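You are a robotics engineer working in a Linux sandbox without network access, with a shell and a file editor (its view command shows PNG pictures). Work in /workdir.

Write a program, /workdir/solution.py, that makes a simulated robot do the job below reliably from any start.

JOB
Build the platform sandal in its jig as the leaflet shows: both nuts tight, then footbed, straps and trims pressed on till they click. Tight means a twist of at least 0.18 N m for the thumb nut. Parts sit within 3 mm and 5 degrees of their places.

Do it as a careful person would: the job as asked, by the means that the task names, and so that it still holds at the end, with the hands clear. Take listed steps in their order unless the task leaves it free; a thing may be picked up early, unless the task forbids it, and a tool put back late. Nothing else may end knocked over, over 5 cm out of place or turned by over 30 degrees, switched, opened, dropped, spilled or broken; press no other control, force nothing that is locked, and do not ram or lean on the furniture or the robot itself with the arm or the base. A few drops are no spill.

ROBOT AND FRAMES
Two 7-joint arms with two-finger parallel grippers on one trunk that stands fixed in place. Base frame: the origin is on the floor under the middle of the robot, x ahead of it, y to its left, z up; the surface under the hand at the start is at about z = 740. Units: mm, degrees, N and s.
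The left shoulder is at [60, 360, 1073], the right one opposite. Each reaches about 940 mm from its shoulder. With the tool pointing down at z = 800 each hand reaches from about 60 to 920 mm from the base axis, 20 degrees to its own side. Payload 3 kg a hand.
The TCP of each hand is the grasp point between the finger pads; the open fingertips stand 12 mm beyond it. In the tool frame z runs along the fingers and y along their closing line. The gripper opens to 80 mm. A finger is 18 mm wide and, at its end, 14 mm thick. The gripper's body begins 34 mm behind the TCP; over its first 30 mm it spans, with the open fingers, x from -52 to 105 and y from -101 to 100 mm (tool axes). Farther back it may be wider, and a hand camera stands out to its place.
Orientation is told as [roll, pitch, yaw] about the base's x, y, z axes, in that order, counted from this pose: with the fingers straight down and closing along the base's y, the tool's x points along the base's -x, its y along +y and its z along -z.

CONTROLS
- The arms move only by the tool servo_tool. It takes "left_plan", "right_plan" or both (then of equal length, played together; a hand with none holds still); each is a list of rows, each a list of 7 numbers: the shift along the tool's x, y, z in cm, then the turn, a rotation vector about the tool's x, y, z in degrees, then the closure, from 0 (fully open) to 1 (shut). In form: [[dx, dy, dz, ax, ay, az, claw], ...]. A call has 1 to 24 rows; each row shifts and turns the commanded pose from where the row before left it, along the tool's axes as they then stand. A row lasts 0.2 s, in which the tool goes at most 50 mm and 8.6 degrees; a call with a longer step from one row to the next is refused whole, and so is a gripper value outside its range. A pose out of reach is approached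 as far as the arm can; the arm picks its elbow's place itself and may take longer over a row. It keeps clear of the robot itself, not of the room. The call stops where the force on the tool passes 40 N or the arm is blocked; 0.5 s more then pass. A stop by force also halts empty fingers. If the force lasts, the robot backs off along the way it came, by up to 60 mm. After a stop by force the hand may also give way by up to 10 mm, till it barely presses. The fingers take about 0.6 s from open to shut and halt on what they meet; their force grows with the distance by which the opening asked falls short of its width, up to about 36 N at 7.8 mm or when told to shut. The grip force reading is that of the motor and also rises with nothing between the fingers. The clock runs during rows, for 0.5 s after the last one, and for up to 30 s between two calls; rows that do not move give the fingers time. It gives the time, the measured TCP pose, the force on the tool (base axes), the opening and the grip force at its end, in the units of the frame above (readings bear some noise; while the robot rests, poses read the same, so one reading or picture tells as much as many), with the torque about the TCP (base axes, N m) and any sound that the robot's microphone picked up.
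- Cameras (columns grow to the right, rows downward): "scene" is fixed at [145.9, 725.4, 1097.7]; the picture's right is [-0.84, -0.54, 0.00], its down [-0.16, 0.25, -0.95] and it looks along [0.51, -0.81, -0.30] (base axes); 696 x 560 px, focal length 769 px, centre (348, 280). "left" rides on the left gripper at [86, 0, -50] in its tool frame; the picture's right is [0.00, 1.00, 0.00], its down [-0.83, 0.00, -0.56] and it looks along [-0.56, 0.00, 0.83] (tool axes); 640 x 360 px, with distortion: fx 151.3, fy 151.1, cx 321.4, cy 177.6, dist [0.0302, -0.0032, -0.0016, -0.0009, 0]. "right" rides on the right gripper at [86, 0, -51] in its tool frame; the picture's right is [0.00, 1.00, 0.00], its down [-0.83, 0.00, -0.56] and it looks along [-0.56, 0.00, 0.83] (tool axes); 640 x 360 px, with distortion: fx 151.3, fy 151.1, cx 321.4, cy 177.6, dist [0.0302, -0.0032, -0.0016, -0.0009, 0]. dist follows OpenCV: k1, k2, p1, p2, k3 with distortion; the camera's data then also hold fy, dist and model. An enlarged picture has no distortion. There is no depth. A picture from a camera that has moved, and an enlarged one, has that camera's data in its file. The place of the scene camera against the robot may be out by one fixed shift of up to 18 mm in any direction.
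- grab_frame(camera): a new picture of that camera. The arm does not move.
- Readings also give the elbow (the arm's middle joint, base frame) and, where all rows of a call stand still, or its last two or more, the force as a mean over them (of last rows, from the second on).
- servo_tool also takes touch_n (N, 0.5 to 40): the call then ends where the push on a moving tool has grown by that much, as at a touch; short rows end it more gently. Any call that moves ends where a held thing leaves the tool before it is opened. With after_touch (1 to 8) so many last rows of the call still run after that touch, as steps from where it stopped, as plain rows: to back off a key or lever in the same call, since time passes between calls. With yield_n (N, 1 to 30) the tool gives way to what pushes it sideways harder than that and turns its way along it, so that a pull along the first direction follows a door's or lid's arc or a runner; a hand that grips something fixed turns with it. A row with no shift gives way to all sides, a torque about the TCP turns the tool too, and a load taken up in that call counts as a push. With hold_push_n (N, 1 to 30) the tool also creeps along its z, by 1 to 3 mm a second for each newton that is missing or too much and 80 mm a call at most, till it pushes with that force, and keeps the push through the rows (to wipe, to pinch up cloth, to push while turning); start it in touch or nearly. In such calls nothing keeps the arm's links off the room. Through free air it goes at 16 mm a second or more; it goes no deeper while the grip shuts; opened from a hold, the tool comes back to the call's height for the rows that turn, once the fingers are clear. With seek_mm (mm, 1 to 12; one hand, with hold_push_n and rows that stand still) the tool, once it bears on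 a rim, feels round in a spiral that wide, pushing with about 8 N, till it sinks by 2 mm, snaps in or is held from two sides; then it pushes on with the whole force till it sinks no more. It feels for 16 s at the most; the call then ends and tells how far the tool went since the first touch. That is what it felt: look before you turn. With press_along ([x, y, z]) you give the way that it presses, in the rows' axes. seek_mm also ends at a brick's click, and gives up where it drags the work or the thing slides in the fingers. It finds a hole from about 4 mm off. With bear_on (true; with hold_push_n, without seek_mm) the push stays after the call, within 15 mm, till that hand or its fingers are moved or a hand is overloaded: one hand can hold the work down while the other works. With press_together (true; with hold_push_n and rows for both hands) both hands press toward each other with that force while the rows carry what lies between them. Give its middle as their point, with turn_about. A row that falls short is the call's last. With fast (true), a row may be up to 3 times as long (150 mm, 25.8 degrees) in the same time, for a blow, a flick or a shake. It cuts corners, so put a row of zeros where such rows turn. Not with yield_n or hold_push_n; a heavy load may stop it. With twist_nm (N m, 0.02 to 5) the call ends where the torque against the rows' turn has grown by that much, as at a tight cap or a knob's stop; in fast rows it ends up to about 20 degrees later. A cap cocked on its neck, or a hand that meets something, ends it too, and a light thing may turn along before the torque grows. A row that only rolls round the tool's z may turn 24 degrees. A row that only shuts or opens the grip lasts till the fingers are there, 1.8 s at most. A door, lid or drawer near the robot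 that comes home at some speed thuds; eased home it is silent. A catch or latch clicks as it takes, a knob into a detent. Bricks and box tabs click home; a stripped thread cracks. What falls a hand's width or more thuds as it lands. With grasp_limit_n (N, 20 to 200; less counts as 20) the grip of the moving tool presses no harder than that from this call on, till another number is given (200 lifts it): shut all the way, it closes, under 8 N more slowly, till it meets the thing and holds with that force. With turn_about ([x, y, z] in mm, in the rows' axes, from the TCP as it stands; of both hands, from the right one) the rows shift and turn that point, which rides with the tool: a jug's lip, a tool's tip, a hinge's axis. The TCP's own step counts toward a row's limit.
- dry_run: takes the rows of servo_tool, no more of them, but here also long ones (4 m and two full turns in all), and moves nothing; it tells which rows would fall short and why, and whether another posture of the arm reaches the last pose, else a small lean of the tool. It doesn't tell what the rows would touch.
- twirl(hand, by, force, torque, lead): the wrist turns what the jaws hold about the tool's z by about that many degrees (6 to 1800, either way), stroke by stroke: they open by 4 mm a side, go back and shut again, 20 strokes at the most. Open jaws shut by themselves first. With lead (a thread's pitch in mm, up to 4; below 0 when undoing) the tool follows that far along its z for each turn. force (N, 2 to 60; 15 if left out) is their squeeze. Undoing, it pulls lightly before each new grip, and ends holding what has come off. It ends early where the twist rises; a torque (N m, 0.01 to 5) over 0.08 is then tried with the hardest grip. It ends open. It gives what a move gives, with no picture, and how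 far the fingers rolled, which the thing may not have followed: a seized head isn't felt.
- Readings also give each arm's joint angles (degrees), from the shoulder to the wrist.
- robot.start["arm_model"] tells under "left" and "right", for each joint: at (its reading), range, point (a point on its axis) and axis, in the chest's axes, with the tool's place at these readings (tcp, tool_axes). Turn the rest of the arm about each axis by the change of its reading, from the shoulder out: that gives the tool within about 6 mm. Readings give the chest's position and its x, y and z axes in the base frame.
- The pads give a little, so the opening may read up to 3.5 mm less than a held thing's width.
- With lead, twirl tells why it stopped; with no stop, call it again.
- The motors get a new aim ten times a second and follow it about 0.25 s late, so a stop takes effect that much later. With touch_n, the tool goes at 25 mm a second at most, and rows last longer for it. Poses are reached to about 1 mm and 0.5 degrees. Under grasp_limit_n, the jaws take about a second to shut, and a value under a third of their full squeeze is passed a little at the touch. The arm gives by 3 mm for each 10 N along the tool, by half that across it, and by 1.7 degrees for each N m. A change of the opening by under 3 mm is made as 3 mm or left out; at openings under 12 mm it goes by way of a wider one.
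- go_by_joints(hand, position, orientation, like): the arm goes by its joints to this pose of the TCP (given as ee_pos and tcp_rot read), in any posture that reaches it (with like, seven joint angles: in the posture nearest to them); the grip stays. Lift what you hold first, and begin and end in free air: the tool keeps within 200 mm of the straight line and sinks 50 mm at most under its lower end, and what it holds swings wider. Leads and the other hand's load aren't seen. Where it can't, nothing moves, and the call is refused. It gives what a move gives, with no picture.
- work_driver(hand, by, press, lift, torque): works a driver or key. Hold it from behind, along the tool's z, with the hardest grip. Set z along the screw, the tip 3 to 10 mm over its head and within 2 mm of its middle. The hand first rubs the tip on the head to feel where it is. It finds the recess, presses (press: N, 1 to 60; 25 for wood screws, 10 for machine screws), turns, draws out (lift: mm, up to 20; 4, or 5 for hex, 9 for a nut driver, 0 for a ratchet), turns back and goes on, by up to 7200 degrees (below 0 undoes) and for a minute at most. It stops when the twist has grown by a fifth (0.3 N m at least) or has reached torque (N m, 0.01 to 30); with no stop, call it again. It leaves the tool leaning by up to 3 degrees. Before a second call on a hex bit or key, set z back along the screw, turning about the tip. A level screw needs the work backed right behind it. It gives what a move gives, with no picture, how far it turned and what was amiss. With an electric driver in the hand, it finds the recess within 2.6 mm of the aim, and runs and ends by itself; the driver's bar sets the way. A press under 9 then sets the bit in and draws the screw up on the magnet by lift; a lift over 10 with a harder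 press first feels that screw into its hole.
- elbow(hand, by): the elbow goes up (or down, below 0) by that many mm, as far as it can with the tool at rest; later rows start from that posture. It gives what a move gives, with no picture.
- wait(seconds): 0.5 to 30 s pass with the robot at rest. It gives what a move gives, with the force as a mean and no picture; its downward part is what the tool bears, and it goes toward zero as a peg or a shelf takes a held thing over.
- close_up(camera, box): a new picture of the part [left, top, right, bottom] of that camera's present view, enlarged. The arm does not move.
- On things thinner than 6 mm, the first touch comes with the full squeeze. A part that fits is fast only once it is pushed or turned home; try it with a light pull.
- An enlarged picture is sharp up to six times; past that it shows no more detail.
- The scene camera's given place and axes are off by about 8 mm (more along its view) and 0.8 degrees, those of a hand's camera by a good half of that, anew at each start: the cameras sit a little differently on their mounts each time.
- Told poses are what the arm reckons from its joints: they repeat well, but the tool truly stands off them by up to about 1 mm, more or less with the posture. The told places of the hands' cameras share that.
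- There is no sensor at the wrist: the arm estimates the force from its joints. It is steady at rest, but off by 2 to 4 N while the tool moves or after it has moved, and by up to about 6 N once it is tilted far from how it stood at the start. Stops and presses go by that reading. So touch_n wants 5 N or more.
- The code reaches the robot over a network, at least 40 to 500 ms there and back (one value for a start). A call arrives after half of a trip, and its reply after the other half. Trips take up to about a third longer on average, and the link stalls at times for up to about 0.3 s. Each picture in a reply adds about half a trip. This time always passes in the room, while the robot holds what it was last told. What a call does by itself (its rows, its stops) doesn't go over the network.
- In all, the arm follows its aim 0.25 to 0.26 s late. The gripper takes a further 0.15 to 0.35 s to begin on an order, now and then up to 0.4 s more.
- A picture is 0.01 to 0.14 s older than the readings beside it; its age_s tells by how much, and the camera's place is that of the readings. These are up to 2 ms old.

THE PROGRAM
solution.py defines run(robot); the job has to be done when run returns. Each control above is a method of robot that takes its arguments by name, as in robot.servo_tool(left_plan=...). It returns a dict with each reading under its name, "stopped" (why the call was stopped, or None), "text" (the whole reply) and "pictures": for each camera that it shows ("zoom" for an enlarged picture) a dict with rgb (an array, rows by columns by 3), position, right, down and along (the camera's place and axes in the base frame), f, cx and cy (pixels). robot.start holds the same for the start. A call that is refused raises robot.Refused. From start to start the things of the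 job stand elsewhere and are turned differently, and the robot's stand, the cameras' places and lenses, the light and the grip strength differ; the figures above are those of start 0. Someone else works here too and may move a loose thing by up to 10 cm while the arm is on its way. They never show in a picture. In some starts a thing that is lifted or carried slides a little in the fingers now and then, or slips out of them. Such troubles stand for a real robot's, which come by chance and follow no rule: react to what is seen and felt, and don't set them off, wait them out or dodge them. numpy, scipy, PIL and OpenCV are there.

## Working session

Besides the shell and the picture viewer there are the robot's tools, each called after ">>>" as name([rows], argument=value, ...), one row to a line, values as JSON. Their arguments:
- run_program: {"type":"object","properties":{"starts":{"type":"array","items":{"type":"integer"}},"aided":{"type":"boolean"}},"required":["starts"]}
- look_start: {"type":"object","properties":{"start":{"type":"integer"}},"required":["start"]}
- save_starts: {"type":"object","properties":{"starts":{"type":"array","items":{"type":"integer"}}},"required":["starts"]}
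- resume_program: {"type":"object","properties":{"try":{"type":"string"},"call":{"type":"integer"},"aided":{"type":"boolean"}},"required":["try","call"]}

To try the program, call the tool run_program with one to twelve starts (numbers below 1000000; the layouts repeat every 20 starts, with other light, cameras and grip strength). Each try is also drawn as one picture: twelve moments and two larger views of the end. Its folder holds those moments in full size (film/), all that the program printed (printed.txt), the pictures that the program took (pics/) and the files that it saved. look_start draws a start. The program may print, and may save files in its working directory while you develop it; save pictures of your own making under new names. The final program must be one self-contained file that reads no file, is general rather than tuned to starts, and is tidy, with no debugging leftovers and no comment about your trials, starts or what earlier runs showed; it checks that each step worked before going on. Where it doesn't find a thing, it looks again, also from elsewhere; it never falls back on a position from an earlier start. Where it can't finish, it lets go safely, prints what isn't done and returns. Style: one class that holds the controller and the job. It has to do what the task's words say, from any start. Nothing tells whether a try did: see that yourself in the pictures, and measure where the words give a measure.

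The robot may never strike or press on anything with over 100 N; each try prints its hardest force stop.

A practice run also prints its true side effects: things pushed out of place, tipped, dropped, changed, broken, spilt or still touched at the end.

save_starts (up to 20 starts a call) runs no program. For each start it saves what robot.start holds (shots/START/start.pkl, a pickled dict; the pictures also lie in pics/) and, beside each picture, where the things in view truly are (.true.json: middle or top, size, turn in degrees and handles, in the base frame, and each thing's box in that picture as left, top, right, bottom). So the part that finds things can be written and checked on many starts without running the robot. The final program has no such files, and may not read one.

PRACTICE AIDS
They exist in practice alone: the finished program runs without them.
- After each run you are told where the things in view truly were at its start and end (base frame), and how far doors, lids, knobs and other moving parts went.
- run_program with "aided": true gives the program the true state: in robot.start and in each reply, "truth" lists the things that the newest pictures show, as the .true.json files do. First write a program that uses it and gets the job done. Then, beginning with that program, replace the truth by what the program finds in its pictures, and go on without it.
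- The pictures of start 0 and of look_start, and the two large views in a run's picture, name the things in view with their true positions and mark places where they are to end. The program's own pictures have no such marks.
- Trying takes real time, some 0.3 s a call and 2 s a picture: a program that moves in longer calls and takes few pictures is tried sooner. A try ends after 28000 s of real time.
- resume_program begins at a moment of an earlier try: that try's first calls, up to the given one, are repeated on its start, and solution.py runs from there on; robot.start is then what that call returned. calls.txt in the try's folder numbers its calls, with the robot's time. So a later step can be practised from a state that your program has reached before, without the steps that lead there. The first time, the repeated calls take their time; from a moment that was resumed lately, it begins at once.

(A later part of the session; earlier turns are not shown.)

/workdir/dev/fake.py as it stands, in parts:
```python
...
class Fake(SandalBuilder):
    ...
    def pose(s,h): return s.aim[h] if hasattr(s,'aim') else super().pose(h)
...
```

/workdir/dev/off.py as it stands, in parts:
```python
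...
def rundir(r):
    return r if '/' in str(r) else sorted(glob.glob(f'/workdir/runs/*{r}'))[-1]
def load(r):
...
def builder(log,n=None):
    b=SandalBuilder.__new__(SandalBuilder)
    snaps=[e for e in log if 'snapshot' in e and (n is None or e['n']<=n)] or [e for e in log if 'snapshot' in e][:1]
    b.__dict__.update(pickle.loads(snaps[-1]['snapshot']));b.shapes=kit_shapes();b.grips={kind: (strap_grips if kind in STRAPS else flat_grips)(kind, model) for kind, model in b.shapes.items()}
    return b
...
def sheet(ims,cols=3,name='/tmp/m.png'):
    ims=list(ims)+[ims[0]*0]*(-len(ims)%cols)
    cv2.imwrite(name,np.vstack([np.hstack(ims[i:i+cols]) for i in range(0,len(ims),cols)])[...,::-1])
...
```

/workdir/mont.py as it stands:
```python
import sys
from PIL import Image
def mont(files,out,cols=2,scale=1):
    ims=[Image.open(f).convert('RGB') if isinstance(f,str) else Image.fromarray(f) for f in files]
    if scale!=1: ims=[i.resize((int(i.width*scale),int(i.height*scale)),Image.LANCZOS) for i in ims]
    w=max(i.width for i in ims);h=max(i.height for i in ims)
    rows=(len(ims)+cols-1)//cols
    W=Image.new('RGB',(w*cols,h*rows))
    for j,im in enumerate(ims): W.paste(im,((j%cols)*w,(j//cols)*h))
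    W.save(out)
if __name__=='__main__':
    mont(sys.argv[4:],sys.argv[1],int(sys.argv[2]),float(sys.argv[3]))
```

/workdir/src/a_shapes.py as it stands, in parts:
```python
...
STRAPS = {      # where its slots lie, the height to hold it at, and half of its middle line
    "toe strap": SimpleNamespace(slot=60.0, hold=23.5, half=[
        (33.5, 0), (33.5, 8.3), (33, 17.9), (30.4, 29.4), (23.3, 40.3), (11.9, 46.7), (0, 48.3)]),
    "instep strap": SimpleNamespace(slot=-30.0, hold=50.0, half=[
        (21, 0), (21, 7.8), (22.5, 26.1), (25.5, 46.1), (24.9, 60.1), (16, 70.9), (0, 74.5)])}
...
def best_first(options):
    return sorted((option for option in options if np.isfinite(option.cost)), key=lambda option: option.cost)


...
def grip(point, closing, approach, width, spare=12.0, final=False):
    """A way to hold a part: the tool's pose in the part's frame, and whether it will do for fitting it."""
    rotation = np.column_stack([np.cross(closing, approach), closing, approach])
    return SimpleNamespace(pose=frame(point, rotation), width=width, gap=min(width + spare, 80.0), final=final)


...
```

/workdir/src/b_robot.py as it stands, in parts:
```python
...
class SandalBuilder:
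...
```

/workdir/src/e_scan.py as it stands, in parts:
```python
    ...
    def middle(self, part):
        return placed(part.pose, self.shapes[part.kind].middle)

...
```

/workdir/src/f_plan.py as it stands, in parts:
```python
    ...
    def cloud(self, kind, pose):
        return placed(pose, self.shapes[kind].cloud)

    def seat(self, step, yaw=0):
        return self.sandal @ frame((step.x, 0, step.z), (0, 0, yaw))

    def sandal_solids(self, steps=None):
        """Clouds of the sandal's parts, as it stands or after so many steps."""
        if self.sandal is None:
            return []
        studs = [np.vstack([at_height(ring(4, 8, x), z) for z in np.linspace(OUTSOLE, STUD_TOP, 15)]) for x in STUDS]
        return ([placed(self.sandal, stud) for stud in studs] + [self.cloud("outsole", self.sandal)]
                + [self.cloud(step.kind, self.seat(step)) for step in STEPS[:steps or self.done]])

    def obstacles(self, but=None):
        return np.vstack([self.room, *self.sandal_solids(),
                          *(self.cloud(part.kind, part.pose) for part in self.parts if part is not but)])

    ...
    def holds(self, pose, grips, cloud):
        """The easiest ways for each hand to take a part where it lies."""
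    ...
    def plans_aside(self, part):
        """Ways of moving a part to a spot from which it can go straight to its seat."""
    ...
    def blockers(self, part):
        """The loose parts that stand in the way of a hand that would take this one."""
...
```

>>> run_program(starts=[29,37,34,33,22,28,31,25], aided=true)

```text
start 29: the program ran to its end; ended at 3033 s after 1670 calls; force stops 0; side effects: none; picture: runs/025_start29/film.png
truly, at the start (base frame, mm): platform layer middle [655.0, 160.0, 756.0], turned 0.0 degrees; platform layer middle [655.0, -310.0, 756.0], turned 0.0 degrees; platform layer middle [695.0, -423.0, 756.0], turned 178.0 degrees; platform layer middle [655.0, 50.0, 756.0], turned 0.0 degrees; platform layer middle [592.0, 307.0, 756.0], turned 167.0 degrees; thumb nut middle [653.0, -50.0, 755.0], turned 30.0 degrees; thumb nut middle [660.0, -228.0, 755.0], turned 59.0 degrees; sandal footbed middle [655.0, -530.0, 758.0], turned 0.0 degrees; toe strap middle [763.0, -72.0, 778.0], turned 0.0 degrees; instep strap middle [803.0, -168.0, 761.0], turned -22.0 degrees; daisy trim middle [673.0, -110.0, 758.0], turned -4.0 degrees; strap button middle [690.0, -158.0, 757.0], turned 90.0 degrees; sandal outsole middle [580.0, -130.0, 789.0], turned -90.0 degrees; sandal project board middle [655.0, -130.0, 748.0], turned -90.0 degrees
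truly, at the end (base frame, mm): platform layer middle [580.0, -131.0, 788.0], turned -90.0 degrees; platform layer middle [580.0, -131.0, 776.0], turned -90.0 degrees; platform layer middle [579.0, -130.0, 764.0], turned -90.0 degrees; platform layer middle [579.0, -131.0, 800.0], turned -90.0 degrees; platform layer middle [579.0, -130.0, 812.0], turned -90.0 degrees; thumb nut middle [653.0, -266.0, 762.0], turned 49.0 degrees; thumb nut middle [660.0, -228.0, 755.0], turned 59.0 degrees; sandal footbed middle [655.0, -530.0, 758.0], turned 0.0 degrees; toe strap middle [763.0, -72.0, 778.0], turned 0.0 degrees; instep strap middle [803.0, -168.0, 761.0], turned -22.0 degrees; daisy trim middle [673.0, -109.0, 758.0], turned -5.0 degrees; strap button middle [654.0, -347.0, 757.0], turned -60.0 degrees; napkin middle [640.0, 461.0, 756.0], its own corners [[776.0, 460.0, 741.0], [677.0, 420.0, 742.0], [550.0, 522.0, 741.0], [656.0, 583.0, 741.0]], 31% lying open; blue t-shirt middle [680.0, -745.0, 776.0], its own corners (two of the hem, then the upper outer ends) [[675.0, -666.0, 745.0], [683.0, -738.0, 745.0], [581.0, -794.0, 745.0], [756.0, -690.0, 745.0]], the middle of its top edge [657.0, -829.0, 749.0], 20% lying open; laundry tub middle [670.0, -742.0, 785.0], turned 0.0 degrees
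Step 1: the blue layer is not where it was.
Step 2: dropped on purpose.
Step 6: dropped on purpose.
Step 6: the nut is not where it was.
Step 6: the hand met something on its way to the nut.
Step 6: the hand met something on its way to the nut.
Step 6: the hand met something on its way to the nut.
Step 6: the hand met something on its way to the nut.
Step 6: the hand met something on its way to the nut.
Step 6: the hand met something on its way to the nut.
Step 6: the hand met something on its way to the nut.
Step 6: the hand met something on its way to the nut.
Not fitted: nut, nut, footbed, toe strap, instep strap, daisy, button.
calls 1670 clock 3032.8 real 5124 cpu 777

start 37: the program ran to its end; ended at 2170 s after 1127 calls; force stops 1, the hardest at 40 N; side effects: none; picture: runs/025_start37/film.png
truly, at the start (base frame, mm): platform layer middle [755.0, 210.0, 756.0], turned 0.0 degrees; platform layer middle [755.0, -260.0, 756.0], turned 0.0 degrees; platform layer middle [755.0, -370.0, 756.0], turned 0.0 degrees; platform layer middle [755.0, 100.0, 756.0], turned 0.0 degrees; platform layer middle [696.0, 341.0, 756.0], turned 177.0 degrees; thumb nut middle [754.0, 27.0, 755.0], turned 51.0 degrees; thumb nut middle [771.0, -187.0, 755.0], turned -175.0 degrees; sandal footbed middle [755.0, -480.0, 758.0], turned 0.0 degrees; toe strap middle [847.0, -38.0, 763.0], turned 134.0 degrees; instep strap middle [834.0, -135.0, 763.0], turned 150.0 degrees; daisy trim middle [774.0, -42.0, 758.0], turned -100.0 degrees; strap button middle [777.0, -137.0, 757.0], turned -179.0 degrees; sandal outsole middle [680.0, -80.0, 789.0], turned -90.0 degrees
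truly, at the end (base frame, mm): platform layer middle [680.0, -80.0, 788.0], turned -90.0 degrees; platform layer middle [679.0, -80.0, 776.0], turned -90.0 degrees; platform layer middle [680.0, -81.0, 764.0], turned -90.0 degrees; platform layer middle [679.0, -80.0, 800.0], turned -90.0 degrees; platform layer middle [679.0, -80.0, 812.0], turned -90.0 degrees; thumb nut middle [680.0, 2.0, 823.0], turned -89.0 degrees; thumb nut middle [680.0, -102.0, 823.0], turned 25.0 degrees; sandal footbed middle [680.0, -80.0, 827.0], turned -90.0 degrees; toe strap middle [848.0, -39.0, 763.0], turned 155.0 degrees; instep strap middle [839.0, -135.0, 763.0], turned 158.0 degrees; daisy trim middle [666.0, 133.0, 758.0], turned -15.0 degrees; strap button middle [784.0, -145.0, 757.0], turned -178.0 degrees; napkin middle [740.0, 511.0, 756.0], its own corners [[876.0, 510.0, 741.0], [777.0, 470.0, 742.0], [650.0, 572.0, 741.0], [756.0, 633.0, 741.0]], 31% lying open; blue t-shirt middle [780.0, -695.0, 776.0], its own corners (two of the hem, then the upper outer ends) [[775.0, -616.0, 745.0], [783.0, -688.0, 745.0], [681.0, -744.0, 745.0], [856.0, -640.0, 745.0]], the middle of its top edge [757.0, -779.0, 749.0], 20% lying open; laundry tub middle [770.0, -692.0, 785.0], turned 0.0 degrees
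Step 4: dropped on purpose.
Step 8: the footbed is not where it was.
Step 8: dropped on purpose.
Step 8: the button is not where it was.
Step 9: no hand can take the toe strap where it lies.
Step 9: no hand can take the toe strap where it lies.
Step 9: no hand can take the toe strap where it lies.
Step 9: no hand can take the toe strap where it lies.
Step 9: no hand can take the toe strap where it lies.
Step 9: no hand can take the toe strap where it lies.
Step 9: no hand can take the toe strap where it lies.
Step 9: no hand can take the toe strap where it lies.
Step 9: no hand can take the toe strap where it lies.
Step 9: no hand can take the toe strap where it lies.
Not fitted: toe strap, instep strap, daisy, button.
calls 1127 clock 2169.9 real 4758 cpu 411

start 34: the program ran to its end; ended at 2850 s after 1621 calls; force stops 0; side effects: none; picture: runs/025_start34/film.png
truly, at the start (base frame, mm): platform layer middle [655.0, 210.0, 756.0], turned 0.0 degrees; platform layer middle [655.0, -260.0, 756.0], turned 0.0 degrees; platform layer middle [655.0, -370.0, 756.0], turned 0.0 degrees; platform layer middle [655.0, 100.0, 756.0], turned 0.0 degrees; platform layer middle [655.0, 320.0, 756.0], turned 0.0 degrees; thumb nut middle [667.0, 19.0, 755.0], turned -124.0 degrees; thumb nut middle [690.0, -170.0, 755.0], turned 90.0 degrees; sandal footbed middle [636.0, -484.0, 758.0], turned -175.0 degrees; toe strap middle [763.0, -22.0, 778.0], turned 0.0 degrees; instep strap middle [769.0, -117.0, 763.0], turned -40.0 degrees; daisy trim middle [663.0, -59.0, 758.0], turned -24.0 degrees; strap button middle [666.0, -128.0, 757.0], turned 7.0 degrees; sandal outsole middle [580.0, -80.0, 789.0], turned -90.0 degrees; sandal project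 board middle [655.0, -80.0, 748.0], turned -90.0 degrees; napkin middle [640.0, 511.0, 756.0], its own corners [[776.0, 510.0, 741.0], [677.0, 470.0, 742.0], [550.0, 572.0, 741.0], [656.0, 633.0, 741.0]], 31% lying open; sandal leaflet middle [925.0, -80.0, 873.0], turned -90.0 degrees
truly, at the end (base frame, mm): platform layer middle [581.0, -79.0, 776.0], turned -90.0 degrees; platform layer middle [601.0, -227.0, 760.0], turned -8.0 degrees; platform layer middle [580.0, -79.0, 764.0], turned -90.0 degrees; platform layer middle [581.0, -80.0, 800.0], turned -90.0 degrees; platform layer middle [580.0, -80.0, 788.0], turned -90.0 degrees; thumb nut middle [667.0, 19.0, 755.0], turned -124.0 degrees; thumb nut middle [690.0, -170.0, 755.0], turned 90.0 degrees; sandal footbed middle [636.0, -484.0, 758.0], turned -175.0 degrees; toe strap middle [763.0, -22.0, 778.0], turned 0.0 degrees; instep strap middle [769.0, -117.0, 763.0], turned -63.0 degrees; daisy trim middle [657.0, -294.0, 760.0], turned -44.0 degrees; strap button middle [565.0, -295.0, 757.0], turned -53.0 degrees; napkin middle [640.0, 511.0, 756.0], its own corners [[776.0, 510.0, 741.0], [677.0, 470.0, 742.0], [550.0, 572.0, 741.0], [656.0, 633.0, 741.0]], 31% lying open; blue t-shirt middle [680.0, -695.0, 776.0], its own corners (two of the hem, then the upper outer ends) [[675.0, -616.0, 745.0], [683.0, -688.0, 745.0], [581.0, -744.0, 745.0], [756.0, -640.0, 745.0]], the middle of its top edge [657.0, -779.0, 749.0], 20% lying open; laundry tub middle [670.0, -692.0, 785.0], turned 0.0 degrees
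Step 2: dropped on purpose.
Step 3: the blue layer does not sit as it should.
Step 5: no blue layer was found.
Step 5: no blue layer was found.
Step 5: no blue layer was found.
Step 5: no blue layer was found.
Step 5: no blue layer was found.
Step 5: no blue layer was found.
Step 5: no blue layer was found.
Step 5: no blue layer was found.
Step 5: no blue layer was found.
Step 5: no blue layer was found.
Not fitted: blue layer, nut, nut, footbed, toe strap, instep strap, daisy, button.
calls 1621 clock 2850.2 real 4670 cpu 676

start 33: the program ran to its end; ended at 2793 s after 1879 calls; force stops 0; side effects: none; picture: runs/025_start33/film.png
truly, at the start (base frame, mm): platform layer middle [655.0, 260.0, 756.0], turned 0.0 degrees; platform layer middle [655.0, -210.0, 756.0], turned 0.0 degrees; platform layer middle [655.0, -320.0, 756.0], turned 0.0 degrees; platform layer middle [655.0, 150.0, 756.0], turned 0.0 degrees; platform layer middle [675.0, 387.0, 756.0], turned -171.0 degrees; thumb nut middle [661.0, 69.0, 755.0], turned -66.0 degrees; thumb nut middle [676.0, -139.0, 755.0], turned 109.0 degrees; sandal footbed middle [615.0, -423.0, 758.0], turned 179.0 degrees; toe strap middle [791.0, 23.0, 763.0], turned 6.0 degrees; instep strap middle [755.0, -116.0, 763.0], turned 23.0 degrees; daisy trim middle [690.0, -2.0, 758.0], turned 90.0 degrees; strap button middle [660.0, -68.0, 757.0], turned -179.0 degrees; sandal outsole middle [580.0, -30.0, 789.0], turned -90.0 degrees; sandal project board middle [655.0, -30.0, 748.0], turned -90.0 degrees; sandal leaflet middle [929.0, -35.0, 873.0], turned -91.0 degrees; napkin middle [640.0, 561.0, 756.0], its own corners [[776.0, 560.0, 741.0], [677.0, 520.0, 742.0], [550.0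, 622.0, 741.0], [656.0, 683.0, 741.0]], 31% lying open
truly, at the end (base frame, mm): platform layer middle [581.0, -31.0, 764.0], turned -90.0 degrees; platform layer middle [581.0, -31.0, 776.0], turned -90.0 degrees; platform layer middle [581.0, -30.0, 788.0], turned -90.0 degrees; platform layer middle [581.0, -31.0, 800.0], turned -90.0 degrees; platform layer middle [581.0, -31.0, 812.0], turned -90.0 degrees; thumb nut middle [581.0, -52.0, 823.0], turned -169.0 degrees; thumb nut middle [581.0, 52.0, 823.0], turned 103.0 degrees; sandal footbed middle [581.0, -30.0, 827.0], turned -90.0 degrees; toe strap middle [580.0, -90.0, 854.0], turned -90.0 degrees; instep strap middle [581.0, 0.0, 867.0], turned 90.0 degrees; daisy trim middle [580.0, -90.0, 886.0], turned -90.0 degrees; strap button middle [818.0, 10.0, 751.0], turned -167.0 degrees; napkin middle [640.0, 561.0, 756.0], its own corners [[776.0, 560.0, 741.0], [677.0, 520.0, 742.0], [550.0, 622.0, 741.0], [656.0, 683.0, 741.0]], 31% lying open; blue t-shirt middle [680.0, -645.0, 776.0], its own corners (two of the hem, then the upper outer ends) [[675.0, -566.0, 745.0], [683.0, -638.0, 745.0], [581.0, -694.0, 745.0], [756.0, -590.0, 745.0]], the middle of its top edge [657.0, -729.0, 749.0], 20% lying open; laundry tub middle [670.0, -642.0, 785.0], turned 0.0 degrees
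Step 1: the blue layer has slid too far in the fingers.
Step 2: the right arm did not get through (stopped in row 3 (right hand): the held thing left the tool; the commanded pose is now the measured one).
Step 4: dropped on purpose.
Step 6: the right arm did not get through (stopped in row 7 (right hand): the held thing left the tool; the commanded pose is now the measured one).
Step 7: dropped on purpose.
Step 12: dropped on purpose.
Step 12: the button is not where it was.
Step 12: no button was found.
Step 12: no hand can take the button where it lies.
Step 12: no button was found.
Step 12: no button was found.
Step 12: the button is not where it was.
Step 12: no button was found.
Step 12: the button is not where it was.
Step 12: the button is not where it was.
Not fitted: button.
calls 1879 clock 2793.1 real 5190 cpu 270

start 22: the program ran to its end; ended at 1871 s after 1023 calls; force stops 0; side effects: none; picture: runs/025_start22/film.png
truly, at the start (base frame, mm): platform layer middle [755.0, 160.0, 756.0], turned 0.0 degrees; platform layer middle [755.0, -310.0, 756.0], turned 0.0 degrees; platform layer middle [755.0, -420.0, 756.0], turned 0.0 degrees; platform layer middle [755.0, 50.0, 756.0], turned 0.0 degrees; platform layer middle [755.0, 270.0, 756.0], turned 0.0 degrees; thumb nut middle [790.0, -40.0, 755.0], turned 90.0 degrees; thumb nut middle [783.0, -230.0, 755.0], turned -93.0 degrees; sandal footbed middle [796.0, -529.0, 758.0], turned 174.0 degrees; toe strap middle [854.0, -155.0, 763.0], turned 146.0 degrees; instep strap middle [879.0, -205.0, 763.0], turned -29.0 degrees; daisy trim middle [790.0, -102.0, 758.0], turned 90.0 degrees; strap button middle [796.0, -188.0, 757.0], turned 176.0 degrees; sandal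 outsole middle [680.0, -130.0, 789.0], turned -90.0 degrees; sandal project board middle [755.0, -130.0, 748.0], turned -90.0 degrees; napkin middle [741.0, 461.0, 756.0], its own corners [[877.0, 459.0, 741.0], [777.0, 419.0, 742.0], [651.0, 522.0, 741.0], [757.0, 583.0, 741.0]], 31% lying open
truly, at the end (base frame, mm): platform layer middle [682.0, -130.0, 788.0], turned -90.0 degrees; platform layer middle [681.0, -130.0, 776.0], turned -90.0 degrees; platform layer middle [681.0, -130.0, 764.0], turned -90.0 degrees; platform layer middle [682.0, -131.0, 800.0], turned -90.0 degrees; platform layer middle [682.0, -131.0, 812.0], turned -90.0 degrees; thumb nut middle [681.0, -49.0, 823.0], turned -116.0 degrees; thumb nut middle [681.0, -153.0, 823.0], turned 102.0 degrees; sandal footbed middle [681.0, -131.0, 827.0], turned -91.0 degrees; toe strap middle [680.0, -191.0, 854.0], turned -91.0 degrees; instep strap middle [681.0, -101.0, 867.0], turned -91.0 degrees; daisy trim middle [680.0, -191.0, 886.0], turned 44.0 degrees; strap button middle [681.0, -101.0, 911.0], turned 101.0 degrees; napkin middle [741.0, 461.0, 756.0], its own corners [[877.0, 459.0, 741.0], [777.0, 419.0, 742.0], [651.0, 522.0, 741.0], [757.0, 583.0, 741.0]], 31% lying open; blue t-shirt middle [779.0, -745.0, 776.0], its own corners (two of the hem, then the upper outer ends) [[775.0, -666.0, 745.0], [783.0, -738.0, 745.0], [681.0, -794.0, 745.0], [856.0, -690.0, 745.0]], the middle of its top edge [756.0, -829.0, 749.0], 20% lying open; laundry tub middle [770.0, -742.0, 785.0], turned 0.0 degrees
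Step 3: the left arm did not get through (stopped in row 5 (left hand): the held thing left the tool; the commanded pose is now the measured one).
Step 5: dropped on purpose.
Step 5: the hand met something on its way to the button.
Step 6: dropped on purpose.
Step 6: the hand met something on its way to the button.
Step 6: the hand met something on its way to the button.
Step 10: dropped on purpose.
The sandal is built.
calls 1023 clock 1870.7 real 4325 cpu 242

start 28: the program ran to its end; ended at 5362 s after 812 calls; force stops 0; side effects: none; picture: runs/025_start28/film.png
truly, at the start (base frame, mm): platform layer middle [755.0, 260.0, 756.0], turned 0.0 degrees; platform layer middle [755.0, -210.0, 756.0], turned 0.0 degrees; platform layer middle [755.0, -320.0, 756.0], turned 0.0 degrees; platform layer middle [755.0, 150.0, 756.0], turned 0.0 degrees; platform layer middle [755.0, 370.0, 756.0], turned 0.0 degrees; thumb nut middle [790.0, 60.0, 755.0], turned 90.0 degrees; thumb nut middle [753.0, -118.0, 755.0], turned -77.0 degrees; sandal footbed middle [811.0, -421.0, 758.0], turned -3.0 degrees; toe strap middle [863.0, 28.0, 778.0], turned 0.0 degrees; instep strap middle [852.0, -108.0, 763.0], turned -77.0 degrees; daisy trim middle [775.0, -8.0, 758.0], turned 35.0 degrees; strap button middle [796.0, -77.0, 757.0], turned 100.0 degrees; sandal outsole middle [680.0, -30.0, 789.0], turned -90.0 degrees; sandal project board middle [755.0, -30.0, 748.0], turned -90.0 degrees; napkin middle [741.0, 561.0, 756.0], its own corners [[877.0, 559.0, 741.0], [777.0, 519.0, 742.0], [651.0, 622.0, 741.0], [757.0, 683.0, 741.0]], 31% lying open
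truly, at the end (base frame, mm): platform layer middle [679.0, -32.0, 788.0], turned -91.0 degrees; platform layer middle [680.0, -32.0, 776.0], turned -91.0 degrees; platform layer middle [680.0, -31.0, 764.0], turned -91.0 degrees; platform layer middle [680.0, -31.0, 800.0], turned -90.0 degrees; platform layer middle [679.0, -31.0, 812.0], turned -90.0 degrees; thumb nut middle [679.0, -53.0, 823.0], turned -161.0 degrees; thumb nut middle [753.0, -118.0, 755.0], turned -77.0 degrees; sandal footbed middle [811.0, -421.0, 758.0], turned -3.0 degrees; toe strap middle [511.0, 79.0, 768.0], turned 90.0 degrees; instep strap middle [511.0, -141.0, 753.0], turned 118.0 degrees; daisy trim middle [665.0, -245.0, 758.0], turned -91.0 degrees; strap button middle [796.0, -77.0, 757.0], turned 100.0 degrees; napkin middle [741.0, 561.0, 756.0], its own corners [[877.0, 559.0, 741.0], [777.0, 519.0, 742.0], [651.0, 622.0, 741.0], [757.0, 683.0, 741.0]], 31% lying open; blue t-shirt middle [779.0, -645.0, 776.0], its own corners (two of the hem, then the upper outer ends) [[775.0, -566.0, 745.0], [783.0, -638.0, 745.0], [681.0, -694.0, 745.0], [856.0, -590.0, 745.0]], the middle of its top edge [756.0, -729.0, 749.0], 20% lying open; laundry tub middle [770.0, -642.0, 785.0], turned 0.0 degrees
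Step 2: the yellow layer is not where it was.
Step 2: dropped on purpose.
Step 6: dropped on purpose.
Step 6: the nut did not get tight.
Step 6: the nut did not get tight.
Step 6: the nut did not get tight.
Step 6: the nut did not get tight.
Step 6: the nut did not get tight.
Step 6: the nut did not get tight.
Step 6: the nut did not get tight.
Step 6: the nut did not get tight.
Step 6: the nut did not get tight.
Not fitted: nut, nut, footbed, toe strap, instep strap, daisy, button.
calls 812 clock 5361.5 real 12386 cpu 184

start 31: the program ran to its end; ended at 2097 s after 1081 calls; force stops 0; side effects: none; picture: runs/025_start31/film.png
truly, at the start (base frame, mm): platform layer middle [705.0, 110.0, 756.0], turned 0.0 degrees; platform layer middle [705.0, -360.0, 756.0], turned 0.0 degrees; platform layer middle [705.0, -470.0, 756.0], turned 0.0 degrees; platform layer middle [705.0, 0.0, 756.0], turned 0.0 degrees; platform layer middle [702.0, 245.0, 756.0], turned -172.0 degrees; thumb nut middle [735.0, -75.0, 755.0], turned -163.0 degrees; thumb nut middle [705.0, -276.0, 755.0], turned 19.0 degrees; sandal footbed middle [705.0, -580.0, 758.0], turned 0.0 degrees; toe strap middle [813.0, -122.0, 778.0], turned 0.0 degrees; instep strap middle [827.0, -203.0, 763.0], turned 112.0 degrees; daisy trim middle [740.0, -152.0, 758.0], turned 90.0 degrees; strap button middle [740.0, -208.0, 757.0], turned 90.0 degrees; sandal outsole middle [630.0, -180.0, 789.0], turned -90.0 degrees; sandal project board middle [705.0, -180.0, 748.0], turned -90.0 degrees
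truly, at the end (base frame, mm): platform layer middle [630.0, -180.0, 788.0], turned -90.0 degrees; platform layer middle [631.0, -180.0, 776.0], turned -90.0 degrees; platform layer middle [631.0, -180.0, 764.0], turned -90.0 degrees; platform layer middle [630.0, -179.0, 800.0], turned -91.0 degrees; platform layer middle [630.0, -179.0, 812.0], turned -91.0 degrees; thumb nut middle [630.0, -202.0, 823.0], turned -20.0 degrees; thumb nut middle [631.0, -98.0, 823.0], turned 30.0 degrees; sandal footbed middle [630.0, -180.0, 827.0], turned -91.0 degrees; toe strap middle [629.0, -240.0, 854.0], turned -91.0 degrees; instep strap middle [631.0, -150.0, 867.0], turned 89.0 degrees; daisy trim middle [629.0, -240.0, 886.0], turned -91.0 degrees; strap button middle [631.0, -150.0, 911.0], turned 74.0 degrees; napkin middle [690.0, 411.0, 756.0], its own corners [[826.0, 410.0, 741.0], [727.0, 370.0, 742.0], [600.0, 472.0, 741.0], [706.0, 533.0, 741.0]], 31% lying open; blue t-shirt middle [730.0, -795.0, 776.0], its own corners (two of the hem, then the upper outer ends) [[725.0, -716.0, 745.0], [733.0, -788.0, 745.0], [631.0, -844.0, 745.0], [806.0, -740.0, 745.0]], the middle of its top edge [707.0, -879.0, 749.0], 20% lying open; laundry tub middle [720.0, -792.0, 785.0], turned 0.0 degrees
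Step 1: dropped on purpose.
Step 1: the blue layer has slid too far in the fingers.
Step 7: no nut was found.
Step 7: the nut is not where it was.
Step 7: the nut is not where it was.
Step 7: dropped on purpose.
Step 10: dropped on purpose.
The sandal is built.
calls 1081 clock 2096.6 real 4829 cpu 396

start 25: the program ran to its end; ended at 1337 s after 682 calls; force stops 0; side effects: none; picture: runs/025_start25/film.png
truly, at the start (base frame, mm): platform layer middle [705.0, 110.0, 756.0], turned 0.0 degrees; platform layer middle [705.0, -360.0, 756.0], turned 0.0 degrees; platform layer middle [705.0, -470.0, 756.0], turned 0.0 degrees; platform layer middle [705.0, 0.0, 756.0], turned 0.0 degrees; platform layer middle [749.0, 254.0, 756.0], turned 180.0 degrees; thumb nut middle [737.0, -79.0, 755.0], turned -143.0 degrees; thumb nut middle [727.0, -258.0, 755.0], turned 43.0 degrees; sandal footbed middle [705.0, -580.0, 758.0], turned 0.0 degrees; toe strap middle [830.0, -150.0, 763.0], turned 67.0 degrees; instep strap middle [802.0, -274.0, 763.0], turned -85.0 degrees; daisy trim middle [740.0, -152.0, 758.0], turned 90.0 degrees; strap button middle [740.0, -208.0, 757.0], turned 90.0 degrees; sandal outsole middle [630.0, -180.0, 789.0], turned -90.0 degrees; sandal project board middle [705.0, -180.0, 748.0], turned -90.0 degrees
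truly, at the end (base frame, mm): platform layer middle [630.0, -179.0, 788.0], turned -90.0 degrees; platform layer middle [630.0, -179.0, 776.0], turned -90.0 degrees; platform layer middle [630.0, -179.0, 764.0], turned -90.0 degrees; platform layer middle [631.0, -179.0, 800.0], turned -90.0 degrees; platform layer middle [631.0, -179.0, 812.0], turned -90.0 degrees; thumb nut middle [631.0, -97.0, 823.0], turned 73.0 degrees; thumb nut middle [630.0, -201.0, 823.0], turned -127.0 degrees; sandal footbed middle [630.0, -179.0, 827.0], turned -91.0 degrees; toe strap middle [630.0, -239.0, 854.0], turned 89.0 degrees; instep strap middle [631.0, -149.0, 867.0], turned 89.0 degrees; daisy trim middle [630.0, -239.0, 886.0], turned -91.0 degrees; strap button middle [631.0, -149.0, 911.0], turned -16.0 degrees; napkin middle [691.0, 411.0, 756.0], its own corners [[827.0, 409.0, 741.0], [727.0, 369.0, 742.0], [601.0, 472.0, 741.0], [707.0, 533.0, 741.0]], 31% lying open; blue t-shirt middle [729.0, -795.0, 776.0], its own corners (two of the hem, then the upper outer ends) [[725.0, -716.0, 745.0], [733.0, -788.0, 745.0], [631.0, -844.0, 745.0], [806.0, -740.0, 745.0]], the middle of its top edge [706.0, -879.0, 749.0], 20% lying open; laundry tub middle [720.0, -792.0, 785.0], turned 0.0 degrees
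Step 4: dropped on purpose.
Step 7: dropped on purpose.
Step 9: dropped on purpose.
The sandal is built.
calls 682 clock 1337.4 real 3805 cpu 162
```

```bash
cd /workdir; sed -n '/DROP nut/,$p' runs/025_start28/notes.txt | cut -c1-260 | head -36
```

```text
567 t1082 DROP nut 0.96 [ 23.6  -0.7 168.3]
568 t1083    ! servo_tool thud 
570 t1086 TROUBLE ['lower', 'lower', 'travel', 'move'] Trouble('dropped on purpose')
570 t1086 STEP 5 nut AGAIN
577 t1096   sight nut q0.42 [ 0.3 -0.2  1.3] [ 1.2  0.1 -0.6]
578 t1096   sight nut q0.42 [-0.9 -0.8  0.2] [-0.4  0.5  2.1]
579 t1096   sight nut q0.42 [1.  0.6 0.6] [ 0.1  0.5 -1.3]
623 t1181 survey [('dai', 664, -243, 757, 0.84), ('nut', 671, -85, 823, 0.8), ('foo', 811, -420, 758, 0.78), ('nut', 751, -117, 755, 0.71), ('toe', 510, 79, 768, 0.77), ('ins', 512, -141, 752, 0.77), ('but', 795, -77, 755, 0.66)]
628 t1199   inspect [0.89, 0.89, 0.92, 0.2, 0.31, 0.26] [0.8 1.8 0.1] [ 0.  -0.   1.1]
630 t1201   inspect [0.86, 0.85, 0.93, 0.29, 0.31, 0.3] [ 0.6 -0.2  0.2] [ 0. -0.  0.]
631 t1205   feel 10 False [ 0.  -0.7 -0.5] [1.2, 0.0, -0.6] None
631 t1205 take nut right w 26.0 [672. -83. 832.  -0.  -0.  16.] cost 7.5
634 t1208   load q0.96 [ 1.   0.5 -0.9] [-0.1 -0.1  0. ] gap 24.2
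636 t1210   sight blue layer q0.73 [0.9 0.4 0.7] [0.  0.1 0.1]
638 t1212   load q0.97 [ 0.1  0.1 -0.1] [0.1 0.1 0. ] gap 24.2
640 t1216   feel 6 True [-0.5  0.3  1.8] [-0.2, 0.8, -0.2] None
640 t1216    hop 0 [0. 0. 0.] [ 0.5  0.3 -0.8] 0.8 False
641 t1281    twirl  [679.8 -50.9 830.7]
642 t1344    twirl  [679.9 -51.5 830.7]
643 t1407    twirl  [680.3 -52.9 830.9]
644 t1470    twirl  [680.8 -52.8 830.6]
645 t1534    twirl  [680.1 -51.2 830.4]
646 t1598    twirl  [680.1 -52.  830.2]
647 t1661    twirl  [679.6 -52.2 829.8]
647 t1661 TROUBLE ['attempt', 'carry_out', 'carry_out', 'screw_down'] Trouble('the nut did not get tight')
647 t1661 STEP 5 nut AGAIN
654 t1669   sight nut q0.80 [ 0.2 -0.8  1.1] [ 0.1 -1.  -0.3]
655 t1669   sight nut q0.79 [-0.1 -0.3 -3. ] [ 0.4 -1.  -1.2]
656 t1669   sight nut q0.43 [ 0.3 -0.9 -1.6] [-0.8 -0.   1.4]
659 t1677   feel 8 False [-0.3  0.5 -0.1] [0.5, -0.7, 1.0] None
661 t1743    twirl  [678.9 -53.  831.8]
662 t1806    twirl  [679.9 -52.8 833.2]
663 t1870    twirl  [679.5 -53.1 833.8]
664 t1933    twirl  [679.4 -52.5 834.9]
665 t1996    twirl  [679.9 -52.9 835.7]
666 t2059    twirl  [678.8 -51.7 838.5]
```

```bash
cd /workdir/dev; cat > /tmp/a.py <<'EOF'
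from off import *
def hist(r,k,n0,n1):
    log=pickle.load(open(rundir(r)+'/log.pkl','rb'))
    seen=[]
    for e in log:
        if 'view' in e and e['truth'] and n0<e['n']<n1:
            x=sorted((t['centre'],t.get('tilt')) for t in e['truth'] if k in t['name'])
            if x and (not seen or seen[-1][1]!=x): seen.append((e['n'],x))
    print(r,k)
    for s in seen[:7]: print('   ',s)
hist('025_start28','nut',560,660)
hist('025_start29','nut',380,700)
hist('025_start33','button',1000,1900)
EOF
python - < /tmp/a.py; cd ..; grep -E "DROP" runs/025_*/notes.txt | cut -c1-120
```

```text
025_start28 nut
    (562, [([753.0, -118.0, 755.0], 0), ([754.0, -245.0, 755.0], 0)])
    (566, [([753.0, -118.0, 755.0], 0), ([754.0, -245.0, 785.0], 0)])
    (577, [([671.0, -84.0, 823.0], 180), ([753.0, -118.0, 755.0], 0)])
    (634, [([671.0, -84.0, 853.0], 180), ([753.0, -118.0, 755.0], 0)])
    (636, [([680.0, -52.0, 921.0], 180), ([753.0, -118.0, 755.0], 0)])
    (638, [([682.0, -52.0, 849.0], 180), ([753.0, -118.0, 755.0], 0)])
    (654, [([680.0, -53.0, 823.0], 180), ([753.0, -118.0, 755.0], 0)])
025_start29 nut
    (386, [([653.0, -50.0, 755.0], 0), ([660.0, -228.0, 755.0], 0)])
    (395, [([654.0, -50.0, 785.0], 0), ([660.0, -228.0, 755.0], 0)])
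    (403, [([654.0, -345.0, 755.0], 0), ([660.0, -228.0, 755.0], 0)])
    (459, [([655.0, -346.0, 786.0], 1), ([660.0, -228.0, 755.0], 0)])
    (470, [([617.0, -249.0, 755.0], 0), ([660.0, -228.0, 755.0], 0)])
    (514, [([653.0, -266.0, 762.0], 90), ([660.0, -228.0, 755.0], 0)])
025_start33 button
    (1002, [([818.0, 10.0, 751.0], 90)])
runs/025_start22/notes.txt:249 t368 DROP blue layer 0.5 [-226.3   53.5  105.2]
runs/025_start22/notes.txt:390 t590 DROP nut 0.86 [ 36.3  18.1 148.4]
runs/025_start22/notes.txt:861 t1644 DROP instep strap 0.49 [-146.    73.2  125.4]
runs/025_start25/notes.txt:165 t227 DROP yellow layer 0.79 [-25.7  15.3 104.2]
runs/025_start25/notes.txt:349 t641 DROP nut 0.72 [-91.6  30.8 133.1]
runs/025_start25/notes.txt:496 t1052 DROP toe strap 0.94 [ 47.6   7.  171.3]
runs/025_start28/notes.txt:241 t458 DROP yellow layer 0.49 [110.  50. 105.]
runs/025_start28/notes.txt:567 t1082 DROP nut 0.96 [ 23.6  -0.7 168.3]
runs/025_start29/notes.txt:192 t333 DROP yellow layer 0.57 [ 79.3  35.2 105.7]
runs/025_start29/notes.txt:460 t776 DROP nut 0.48 [119.5  38.5  98.9]
runs/025_start31/notes.txt:96 t148 DROP blue layer 0.76 [ 77.   21.1 105.8]
runs/025_start31/notes.txt:723 t1396 DROP nut 0.76 [ -7.3  -3.  141.2]
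runs/025_start31/notes.txt:931 t1878 DROP instep strap 0.77 [-81.2  -8.  148.5]
runs/025_start33/notes.txt:295 t423 DROP yellow layer 0.97 [ -0.    1.4 106. ]
runs/025_start33/notes.txt:469 t797 DROP nut 0.56 [ 66.2  -7.2 111.6]
runs/025_start33/notes.txt:752 t1387 DROP button 0.67 [ 67.8  30.8 183.9]
runs/025_start34/notes.txt:110 t166 DROP yellow layer 0.52 [ 94.3  43.4 105.3]
runs/025_start37/notes.txt:260 t413 DROP yellow layer 0.65 [-55.   29.9 105.6]
runs/025_start37/notes.txt:527 t1160 DROP footbed 0.63 [144.2  39.1 104.7]
```

```bash
cd /workdir; sed -n '/DROP yellow/,$p' runs/025_start37/notes.txt | grep -v -E "sight|inspect|  load|feel|hop|twi|press" | cut -c1-250 | head -44
```

```text
260 t413 DROP yellow layer 0.65 [-55.   29.9 105.6]
263 t418 TROUBLE ['lower', 'lower', 'travel', 'move'] Trouble('dropped on purpose')
263 t418 STEP 3 yellow layer AGAIN
312 t502 survey [('nut', 771, -187, 755, 0.92), ('nut', 755, -294, 755, 0.79), ('dai', 800, -19, 756, 0.78), ('toe', 847, -38, 762, 0.84), ('foo', 755, -479, 758, 0.83), ('ins', 836, -134, 762, 0.83), ('but', 777, -137, 755, 0.73), ('yel', 748, -12, 
321 t520 drag daisy left way [21.5 88.3  0.2] slant 0 24
332 t539 take yellow layer left w 62 [742.  66. 769. -15.   4. -84.] cost 10.9
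335 t542 set_down [510. 108. 755. -15.   0. -90.]
346 t564 take yellow layer right w 57 [510.  59. 753.  -0.  -0.  90.] cost 2.8
364 t583 STEP 4 blue layer 
372 t604 take daisy left w 37.838653011046155 [ 822.   57.  767.   -4.  -15. -194.] cost 7.3
375 t607 set_down [665. 135. 767.  15.  -0. -90.]
385 t624 drag blue layer left way [ 15.6 -57.2  -0.2] slant 0 0
395 t639 take blue layer left w 57 [ 741.  284.  763.    0.    0. -184.] cost 3.4
408 t656 STEP 5 nut 
415 t670 take nut right w 26.0 [ 771. -186.  763.    0.    0.  155.] cost 6.3
442 t866 STEP 6 nut 
448 t876 take nut right w 26.0 [ 755. -295.  763.    0.   -0.   31.] cost 7.8
474 t1063 STEP 7 footbed 
483 t1079 STEP 7 footbed AGAIN
517 t1145 survey [('foo', 758, -413, 757, 0.89), ('dai', 666, 134, 756, 0.79), ('but', 777, -137, 755, 0.76), ('ins', 836, -134, 762, 0.82), ('toe', 848, -38, 762, 0.79)]
523 t1154 take footbed right w 57 [ 728. -413.  764.   -0.   -0.  180.] cost 3.3
527 t1160 DROP footbed 0.63 [144.2  39.1 104.7]
530 t1164 TROUBLE ['lower', 'lower', 'travel', 'move'] Trouble('dropped on purpose')
530 t1164 STEP 7 footbed AGAIN
656 t1376 survey [('dai', 666, 133, 756, 0.81), ('but', 776, -136, 754, 0.8), ('toe', 848, -39, 762, 0.83), ('ins', 836, -135, 762, 0.83)]
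664 t1401 drag button right way [ 43.4 -76.4   0.1] slant 0 0
666 t1404    ! servo_tool  stopped in row 7 (right hand): the force on the tool passed its limit at 40 N (the readings are from after the stop); the commanded pose is now the me
668 t1406 STEP 7 footbed AGAIN
792 t1614 survey [('dai', 666, 134, 756, 0.81), ('ins', 840, -134, 762, 0.85), ('toe', 848, -38, 762, 0.81), ('but', 784, -144, 755, 0.68), ('foo', 716, -227, 804, 0.55)]
798 t1625 take footbed right w 57 [ 705. -213.  821.   25.    9.  128.] cost 3.7
807 t1639    ! servo_tool snap 
813 t1644 STEP 8 toe strap 
813 t1644 TROUBLE ['attempt', 'carry_out', 'carry_out', 'fetch'] Trouble('no hand can take the toe strap where it lies')
813 t1644 STEP 8 toe strap AGAIN
845 t1702 survey [('dai', 666, 133, 756, 0.82), ('ins', 841, -135, 762, 0.84), ('toe', 848, -38, 762, 0.8), ('but', 783, -145, 754, 0.67)]
849 t1712 TROUBLE ['attempt', 'carry_out', 'carry_out', 'fetch'] Trouble('no hand can take the toe strap where it lies')
849 t1712 STEP 8 toe strap AGAIN
886 t1776 survey [('dai', 666, 133, 756, 0.81), ('ins', 840, -136, 762, 0.83), ('toe', 848, -38, 762, 0.83), ('but', 784, -144, 755, 0.7)]
886 t1776 TROUBLE ['attempt', 'carry_out', 'carry_out', 'fetch'] Trouble('no hand can take the toe strap where it lies')
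886 t1776 STEP 8 toe strap AGAIN
919 t1834 survey [('dai', 666, 134, 756, 0.79), ('ins', 840, -135, 762, 0.84), ('toe', 848, -37, 762, 0.74), ('but', 783, -143, 755, 0.56)]
919 t1834 TROUBLE ['attempt', 'carry_out', 'carry_out', 'fetch'] Trouble('no hand can take the toe strap where it lies')
919 t1834 STEP 8 toe strap AGAIN
952 t1889 survey [('dai', 666, 134, 756, 0.81), ('ins', 839, -134, 762, 0.86), ('toe', 849, -38, 762, 0.83), ('but', 784, -146, 755, 0.68)]
```

```bash
cd /workdir; sed -n '/DROP yellow/,$p' runs/025_start34/notes.txt | grep -v -E "inspect" | cut -c1-220 | head -64
```

```text
110 t166 DROP yellow layer 0.52 [ 94.3  43.4 105.3]
113 t170 TROUBLE ['lower', 'lower', 'travel', 'move'] Trouble('dropped on purpose')
113 t170 STEP 1 yellow layer AGAIN
120 t177   sight yellow layer q0.53 [-0.5 -0.4 -0. ] [-0.8 -0.2 -0.1]
121 t177   sight yellow layer q0.50 [-0.   0.2 -0.8] [ 0.4 -0.9 -0.4]
122 t177   sight yellow layer q0.43 [ 0.6  0.1 -0.5] [ 1.3 -0.9 -0.8]
123 t177   sight yellow layer q0.42 [ 1.  -0.2 -0.9] [-0.2 -0.1 -0.9]
124 t177   sight yellow layer q0.32 [0.7 0.4 0.2] [-0.7 -0.1 -0.1]
125 t177   sight yellow layer q0.32 [0.2 0.8 0.9] [-0.5  0.1  0.6]
126 t177   sight yellow layer q0.37 [0.9 0.6 0.6] [ 1.8 -1.1  0.2]
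127 t177   sight yellow layer q0.32 [1.1 0.  0. ] [-0.4 -1.   0.4]
128 t177   sight yellow layer q0.32 [ 0.8 -0.5 -1.5] [-0.2 -0.4  1.2]
129 t177   sight yellow layer q0.28 [ 1.5 -0.9 -1.2] [-2.3 -0.8  0.8]
130 t177   sight yellow layer q0.24 [0.2 0.6 0.4] [ 0.1 -0.2  1.6]
130 t177 PRESS_ON
135 t194   feel 15 False [0.1 0.3 0.9] [-0.1, 0.3, 0.0] None
139 t197   sight yellow layer q0.47 [-0.3  0.7 -0.3] [ 0.5 -0.1  0. ]
139 t197 STEP 2 blue layer 
145 t205   feel 10 False [0.6 0.5 0.2] [-0.6, -0.2, -0.4] None
145 t205 take blue layer left w 57 [625. 210. 763.  -0.  -0.  -0.] cost 2.9
148 t208   load q0.84 [ 1.  -0.2 -0.7] [ 0.1 -0.1 -0.1] gap 55.4
150 t212   load q0.86 [ 0.1 -0.   0. ] [-0.2 -0.  -0. ] gap 55.4
152 t215   feel 6 False [0.4 0.3 0.3] [-0.1, 0.7, 0.2] None
152 t215    hop 0 [0. 0. 0.] [  0.4   0.3 -34.3] 34.3 False
153 t218   feel 14 False [-0.   0.7 -0.5] [0.4, -0.7, -0.9] None
158 t222   sight blue layer q0.31 [ 0.4 -1.1 -1.8] [ 0.2 -0.   0.4]
161 t225   sight blue layer q0.39 [ 0.6  0.7 -0.4] [-0.3 -0.1  0. ]
161 t225 TROUBLE ['attempt', 'carry_out', 'carry_out', 'finish'] Trouble('the blue layer does not sit as it should')
161 t225 STEP 2 blue layer AGAIN
168 t231   sight blue layer q0.38 [-0.3 -1.3 -2.7] [-1.5  0.7  0.9]
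169 t231   sight blue layer q0.37 [ 0.1  0.2 -1. ] [ 0.4  0.5 -0. ]
170 t231   sight blue layer q0.36 [-0.8  0.2 -1.4] [ 0.3 -0.1 -0.4]
171 t231   sight blue layer q0.25 [-0.9 -0.   1.3] [1.1 0.6 0.1]
172 t231   sight blue layer q0.32 [-0.9  0.5  0.1] [0.9 1.5 0.1]
173 t231   sight blue layer q0.28 [-0.1 -0.4  1.2] [0.5 0.5 0.9]
174 t231   sight blue layer q0.34 [-0.3  0.2 -1.9] [0.4 0.1 0.3]
175 t231   sight blue layer q0.31 [-0.2  0.4 -0.9] [ 0.  -0.3  0.2]
176 t231   sight blue layer q0.32 [-0.3  0.  -0.6] [-0.1  0.4 -0.1]
305 t449 survey [('nut', 666, 20, 754, 0.92), ('nut', 690, -170, 754, 0.89), ('ins', 769, -117, 762, 0.9), ('dai', 663, -58, 756, 0.82), ('toe', 764, -23, 778, 0.88), ('foo', 636, -483, 758, 0.86), ('blu', 656, 322, 755,
312 t462   feel 10 False [-0.8  0.1 -0.7] [-0.4, -1.2, 0.0] None
312 t462 take blue layer left w 57 [625. 320. 763.  -0.  -0.  -0.] cost 4.0
315 t465   load q0.84 [-0.7 -0.2 -0.7] [-0.2  0.   0.3] gap 55.4
317 t470   load q0.86 [ 0. -0.  0.] [-0.1  0.   0. ] gap 55.4
319 t473   feel 6 False [-0.3  0.9 -0.6] [0.3, -1.5, 0.6] None
319 t473    hop 0 [0. 0. 0.] [  0.8  -0.5 -33.4] 33.4 False
320 t476   feel 14 False [-0.1 -0.1  2.2] [0.7, -0.4, 4.4] None
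325 t480   sight blue layer q0.80 [ 0.3  0.6 -0.3] [-0.4  0.1 -0. ]
325 t480 STEP 3 yellow layer 
332 t496   feel 10 False [-0.2  0.9 -0.4] [0.3, -0.2, -1.8] None
332 t496 take daisy right w 37.838653011046155 [661. -58. 764.  -0.   0.   6.] cost 5.1
335 t499   load q0.30 [-0.5 -0.   0.1] [-0.3 -0.6 -0.6] gap 35.5
335 t499 set_down [ 655. -295.  765.    0.   -0.  -15.]
337 t504   feel 6 True [-0.1  0.9 12.1] [0.7, -0.5, -0.3] None
345 t546   feel 10 False [ 0.2 -0.  -0.3] [-1.1, 0.3, 0.5] None
345 t546 take button right w 22.0 [ 667. -127.  763.   -0.   -0.  164.] cost 6.2
348 t548   load q0.86 [-0.  -0.1 -0.6] [ 0.  -1.2 -0. ] gap 20.2
348 t548 set_down [ 565. -295.  763.    0.   -0.  105.]
350 t554   feel 6 False [ 0.1 -0.2  0.5] [1.5, -0.8, 3.0] None
359 t569   feel 10 False [-0.2 -0.8 -0.5] [-1.3, 0.9, 3.8] None
359 t569 take yellow layer left w 57 [625. 100. 763.  -0.  -0.  -0.] cost 4.0
362 t572   load q0.89 [-1.  -0.2 -0.7] [ 0.   0.2 -0.4] gap 55.4
364 t576   load q0.88 [ 0.1 -0.   0. ] [-0.2 -0.1 -0. ] gap 55.7
366 t579   feel 6 False [-0.2  0.1  0.1] [0.3, -0.5, -0.7] None
366 t579    hop 0 [0. 0. 0.] [  0.   -0.3 -22.1] 22.1 False
```

```bash
cd /workdir/dev; cat > /tmp/a.py <<'EOF'
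from off import *
SandalBuilder.make_way=lambda s,h:None
SandalBuilder.can_follow=lambda s,h,g:True
log,V=load('025_start37')
b=builder(log,813)
print(b.barred,b.done)
for p in b.parts:
    print(p.kind,b.middle(p),'x axis',p.pose[:3,0],'z axis',p.pose[:3,2])
    if p.kind in STRAPS:
        H=best_first(b.holds(p.pose,b.grips[p.kind],b.obstacles()))
        H0=best_first(b.holds(p.pose,b.grips[p.kind],np.vstack([b.room,*b.sandal_solids(),b.cloud(p.kind,p.pose)])))
        print('  holds',[(h.hand[0],h.grip.width,round(h.cost,1)) for h in H],'\n  alone',[(h.hand[0],h.grip.width,round(h.cost,1)) for h in H0])
        a=next(b.plans_aside(p),None);print('  aside',a and (a.hand,a.grip.width,a.cost,a.seat[:3,3]))
        print('  blockers',[o.kind for o in b.blockers(p)][:6])
for e in log:
    if e.get('control')=='dry_run' and 813<e['n']<850: print(e['n'],e['text'][:400])
v=[v for v in V if 813<v.n<845 and 'look_round' in v.tag and 'sightings' not in v.tag]
sheet([cv2.resize(x.rgb,(640,360)) for x in (v[1],v[4])],2)
EOF
python - < /tmp/a.py; cd ..; grep -A12 "664 t1401" runs/025_start37/notes.txt | cut -c1-200 | head -8
```

```text
[] 8
daisy [666.1 133.8 756.4] x axis [0.9 0.5 0. ] z axis [-0.  0.  1.]
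instep strap [ 840.  -134.3  762. ] x axis [ 0.  0. -1.] z axis [ 0.8 -0.6 -0. ]
  holds [('r', 3, np.float64(3.3)), ('r', 3, np.float64(3.3)), ('r', 3, np.float64(3.6)), ('r', 3, np.float64(3.7)), ('r', 3, np.float64(3.7)), ('r', 3, np.float64(3.9)), ('r', 3, np.float64(3.9)), ('r', 3, np.float64(4.1)), ('r', 10.5, np.float64(5.6)), ('r', 3, np.float64(6.3)), ('r', 3, np.float64(6.5))] 
  alone [('r', 3, np.float64(3.3)), ('r', 3, np.float64(3.3)), ('r', 3, np.float64(3.6)), ('r', 3, np.float64(3.7)), ('r', 3, np.float64(3.7)), ('r', 3, np.float64(3.9)), ('r', 3, np.float64(3.9)), ('r', 3, np.float64(4.1)), ('r', 3, np.float64(4.2)), ('r', 3, np.float64(4.3)), ('r', 3, np.float64(4.3)), ('r', 3, np.float64(4.3))]
  aside ('right', 3, np.float64(9.495037407613342), array([ 546.1, -169.1,  752. ]))
  blockers ['button', 'button', 'button']
toe strap [847.9 -38.  761.9] x axis [ 0. -0. -1.] z axis [ 0.1  1.  -0. ]
  holds [] 
  alone []
  aside None
  blockers []
button [ 783.6 -144.4  754.7] x axis [1. 0. 0.] z axis [-0. -0.  1.]
817 every row is in reach
821 every row is in reach
824 every row is in reach
833 every row is in reach
837 every row is in reach
840 every row is in reach
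846 every row is in reach
664 t1401   feel 10 False [1.  0.3 4. ] [-2.6, -0.1, 7.2] None
664 t1401 drag button right way [ 43.4 -76.4   0.1] slant 0 0
665 t1402   feel 5 True [ 1.2  0.3 12.1] [0.5, -0.2, 1.9] None
666 t1404    ! servo_tool  stopped in row 7 (right hand): the force on the tool passed its limit at 40 N (the readings are from after the stop); the commanded pose is now the me
668 t1406   inspect [0.12, 0.12, 0.12] [0. 0. 0.] [0. 0. 0.]
668 t1406 TROUBLE ['drag', 'drag', 'inspect', 'inspect'] Trouble('the button is not where it was')
668 t1406 STEP 7 footbed AGAIN
675 t1412   sight footbed q0.39 [ 0.1  0.5 -1.1] [-0.1 -1.   0.1]
```

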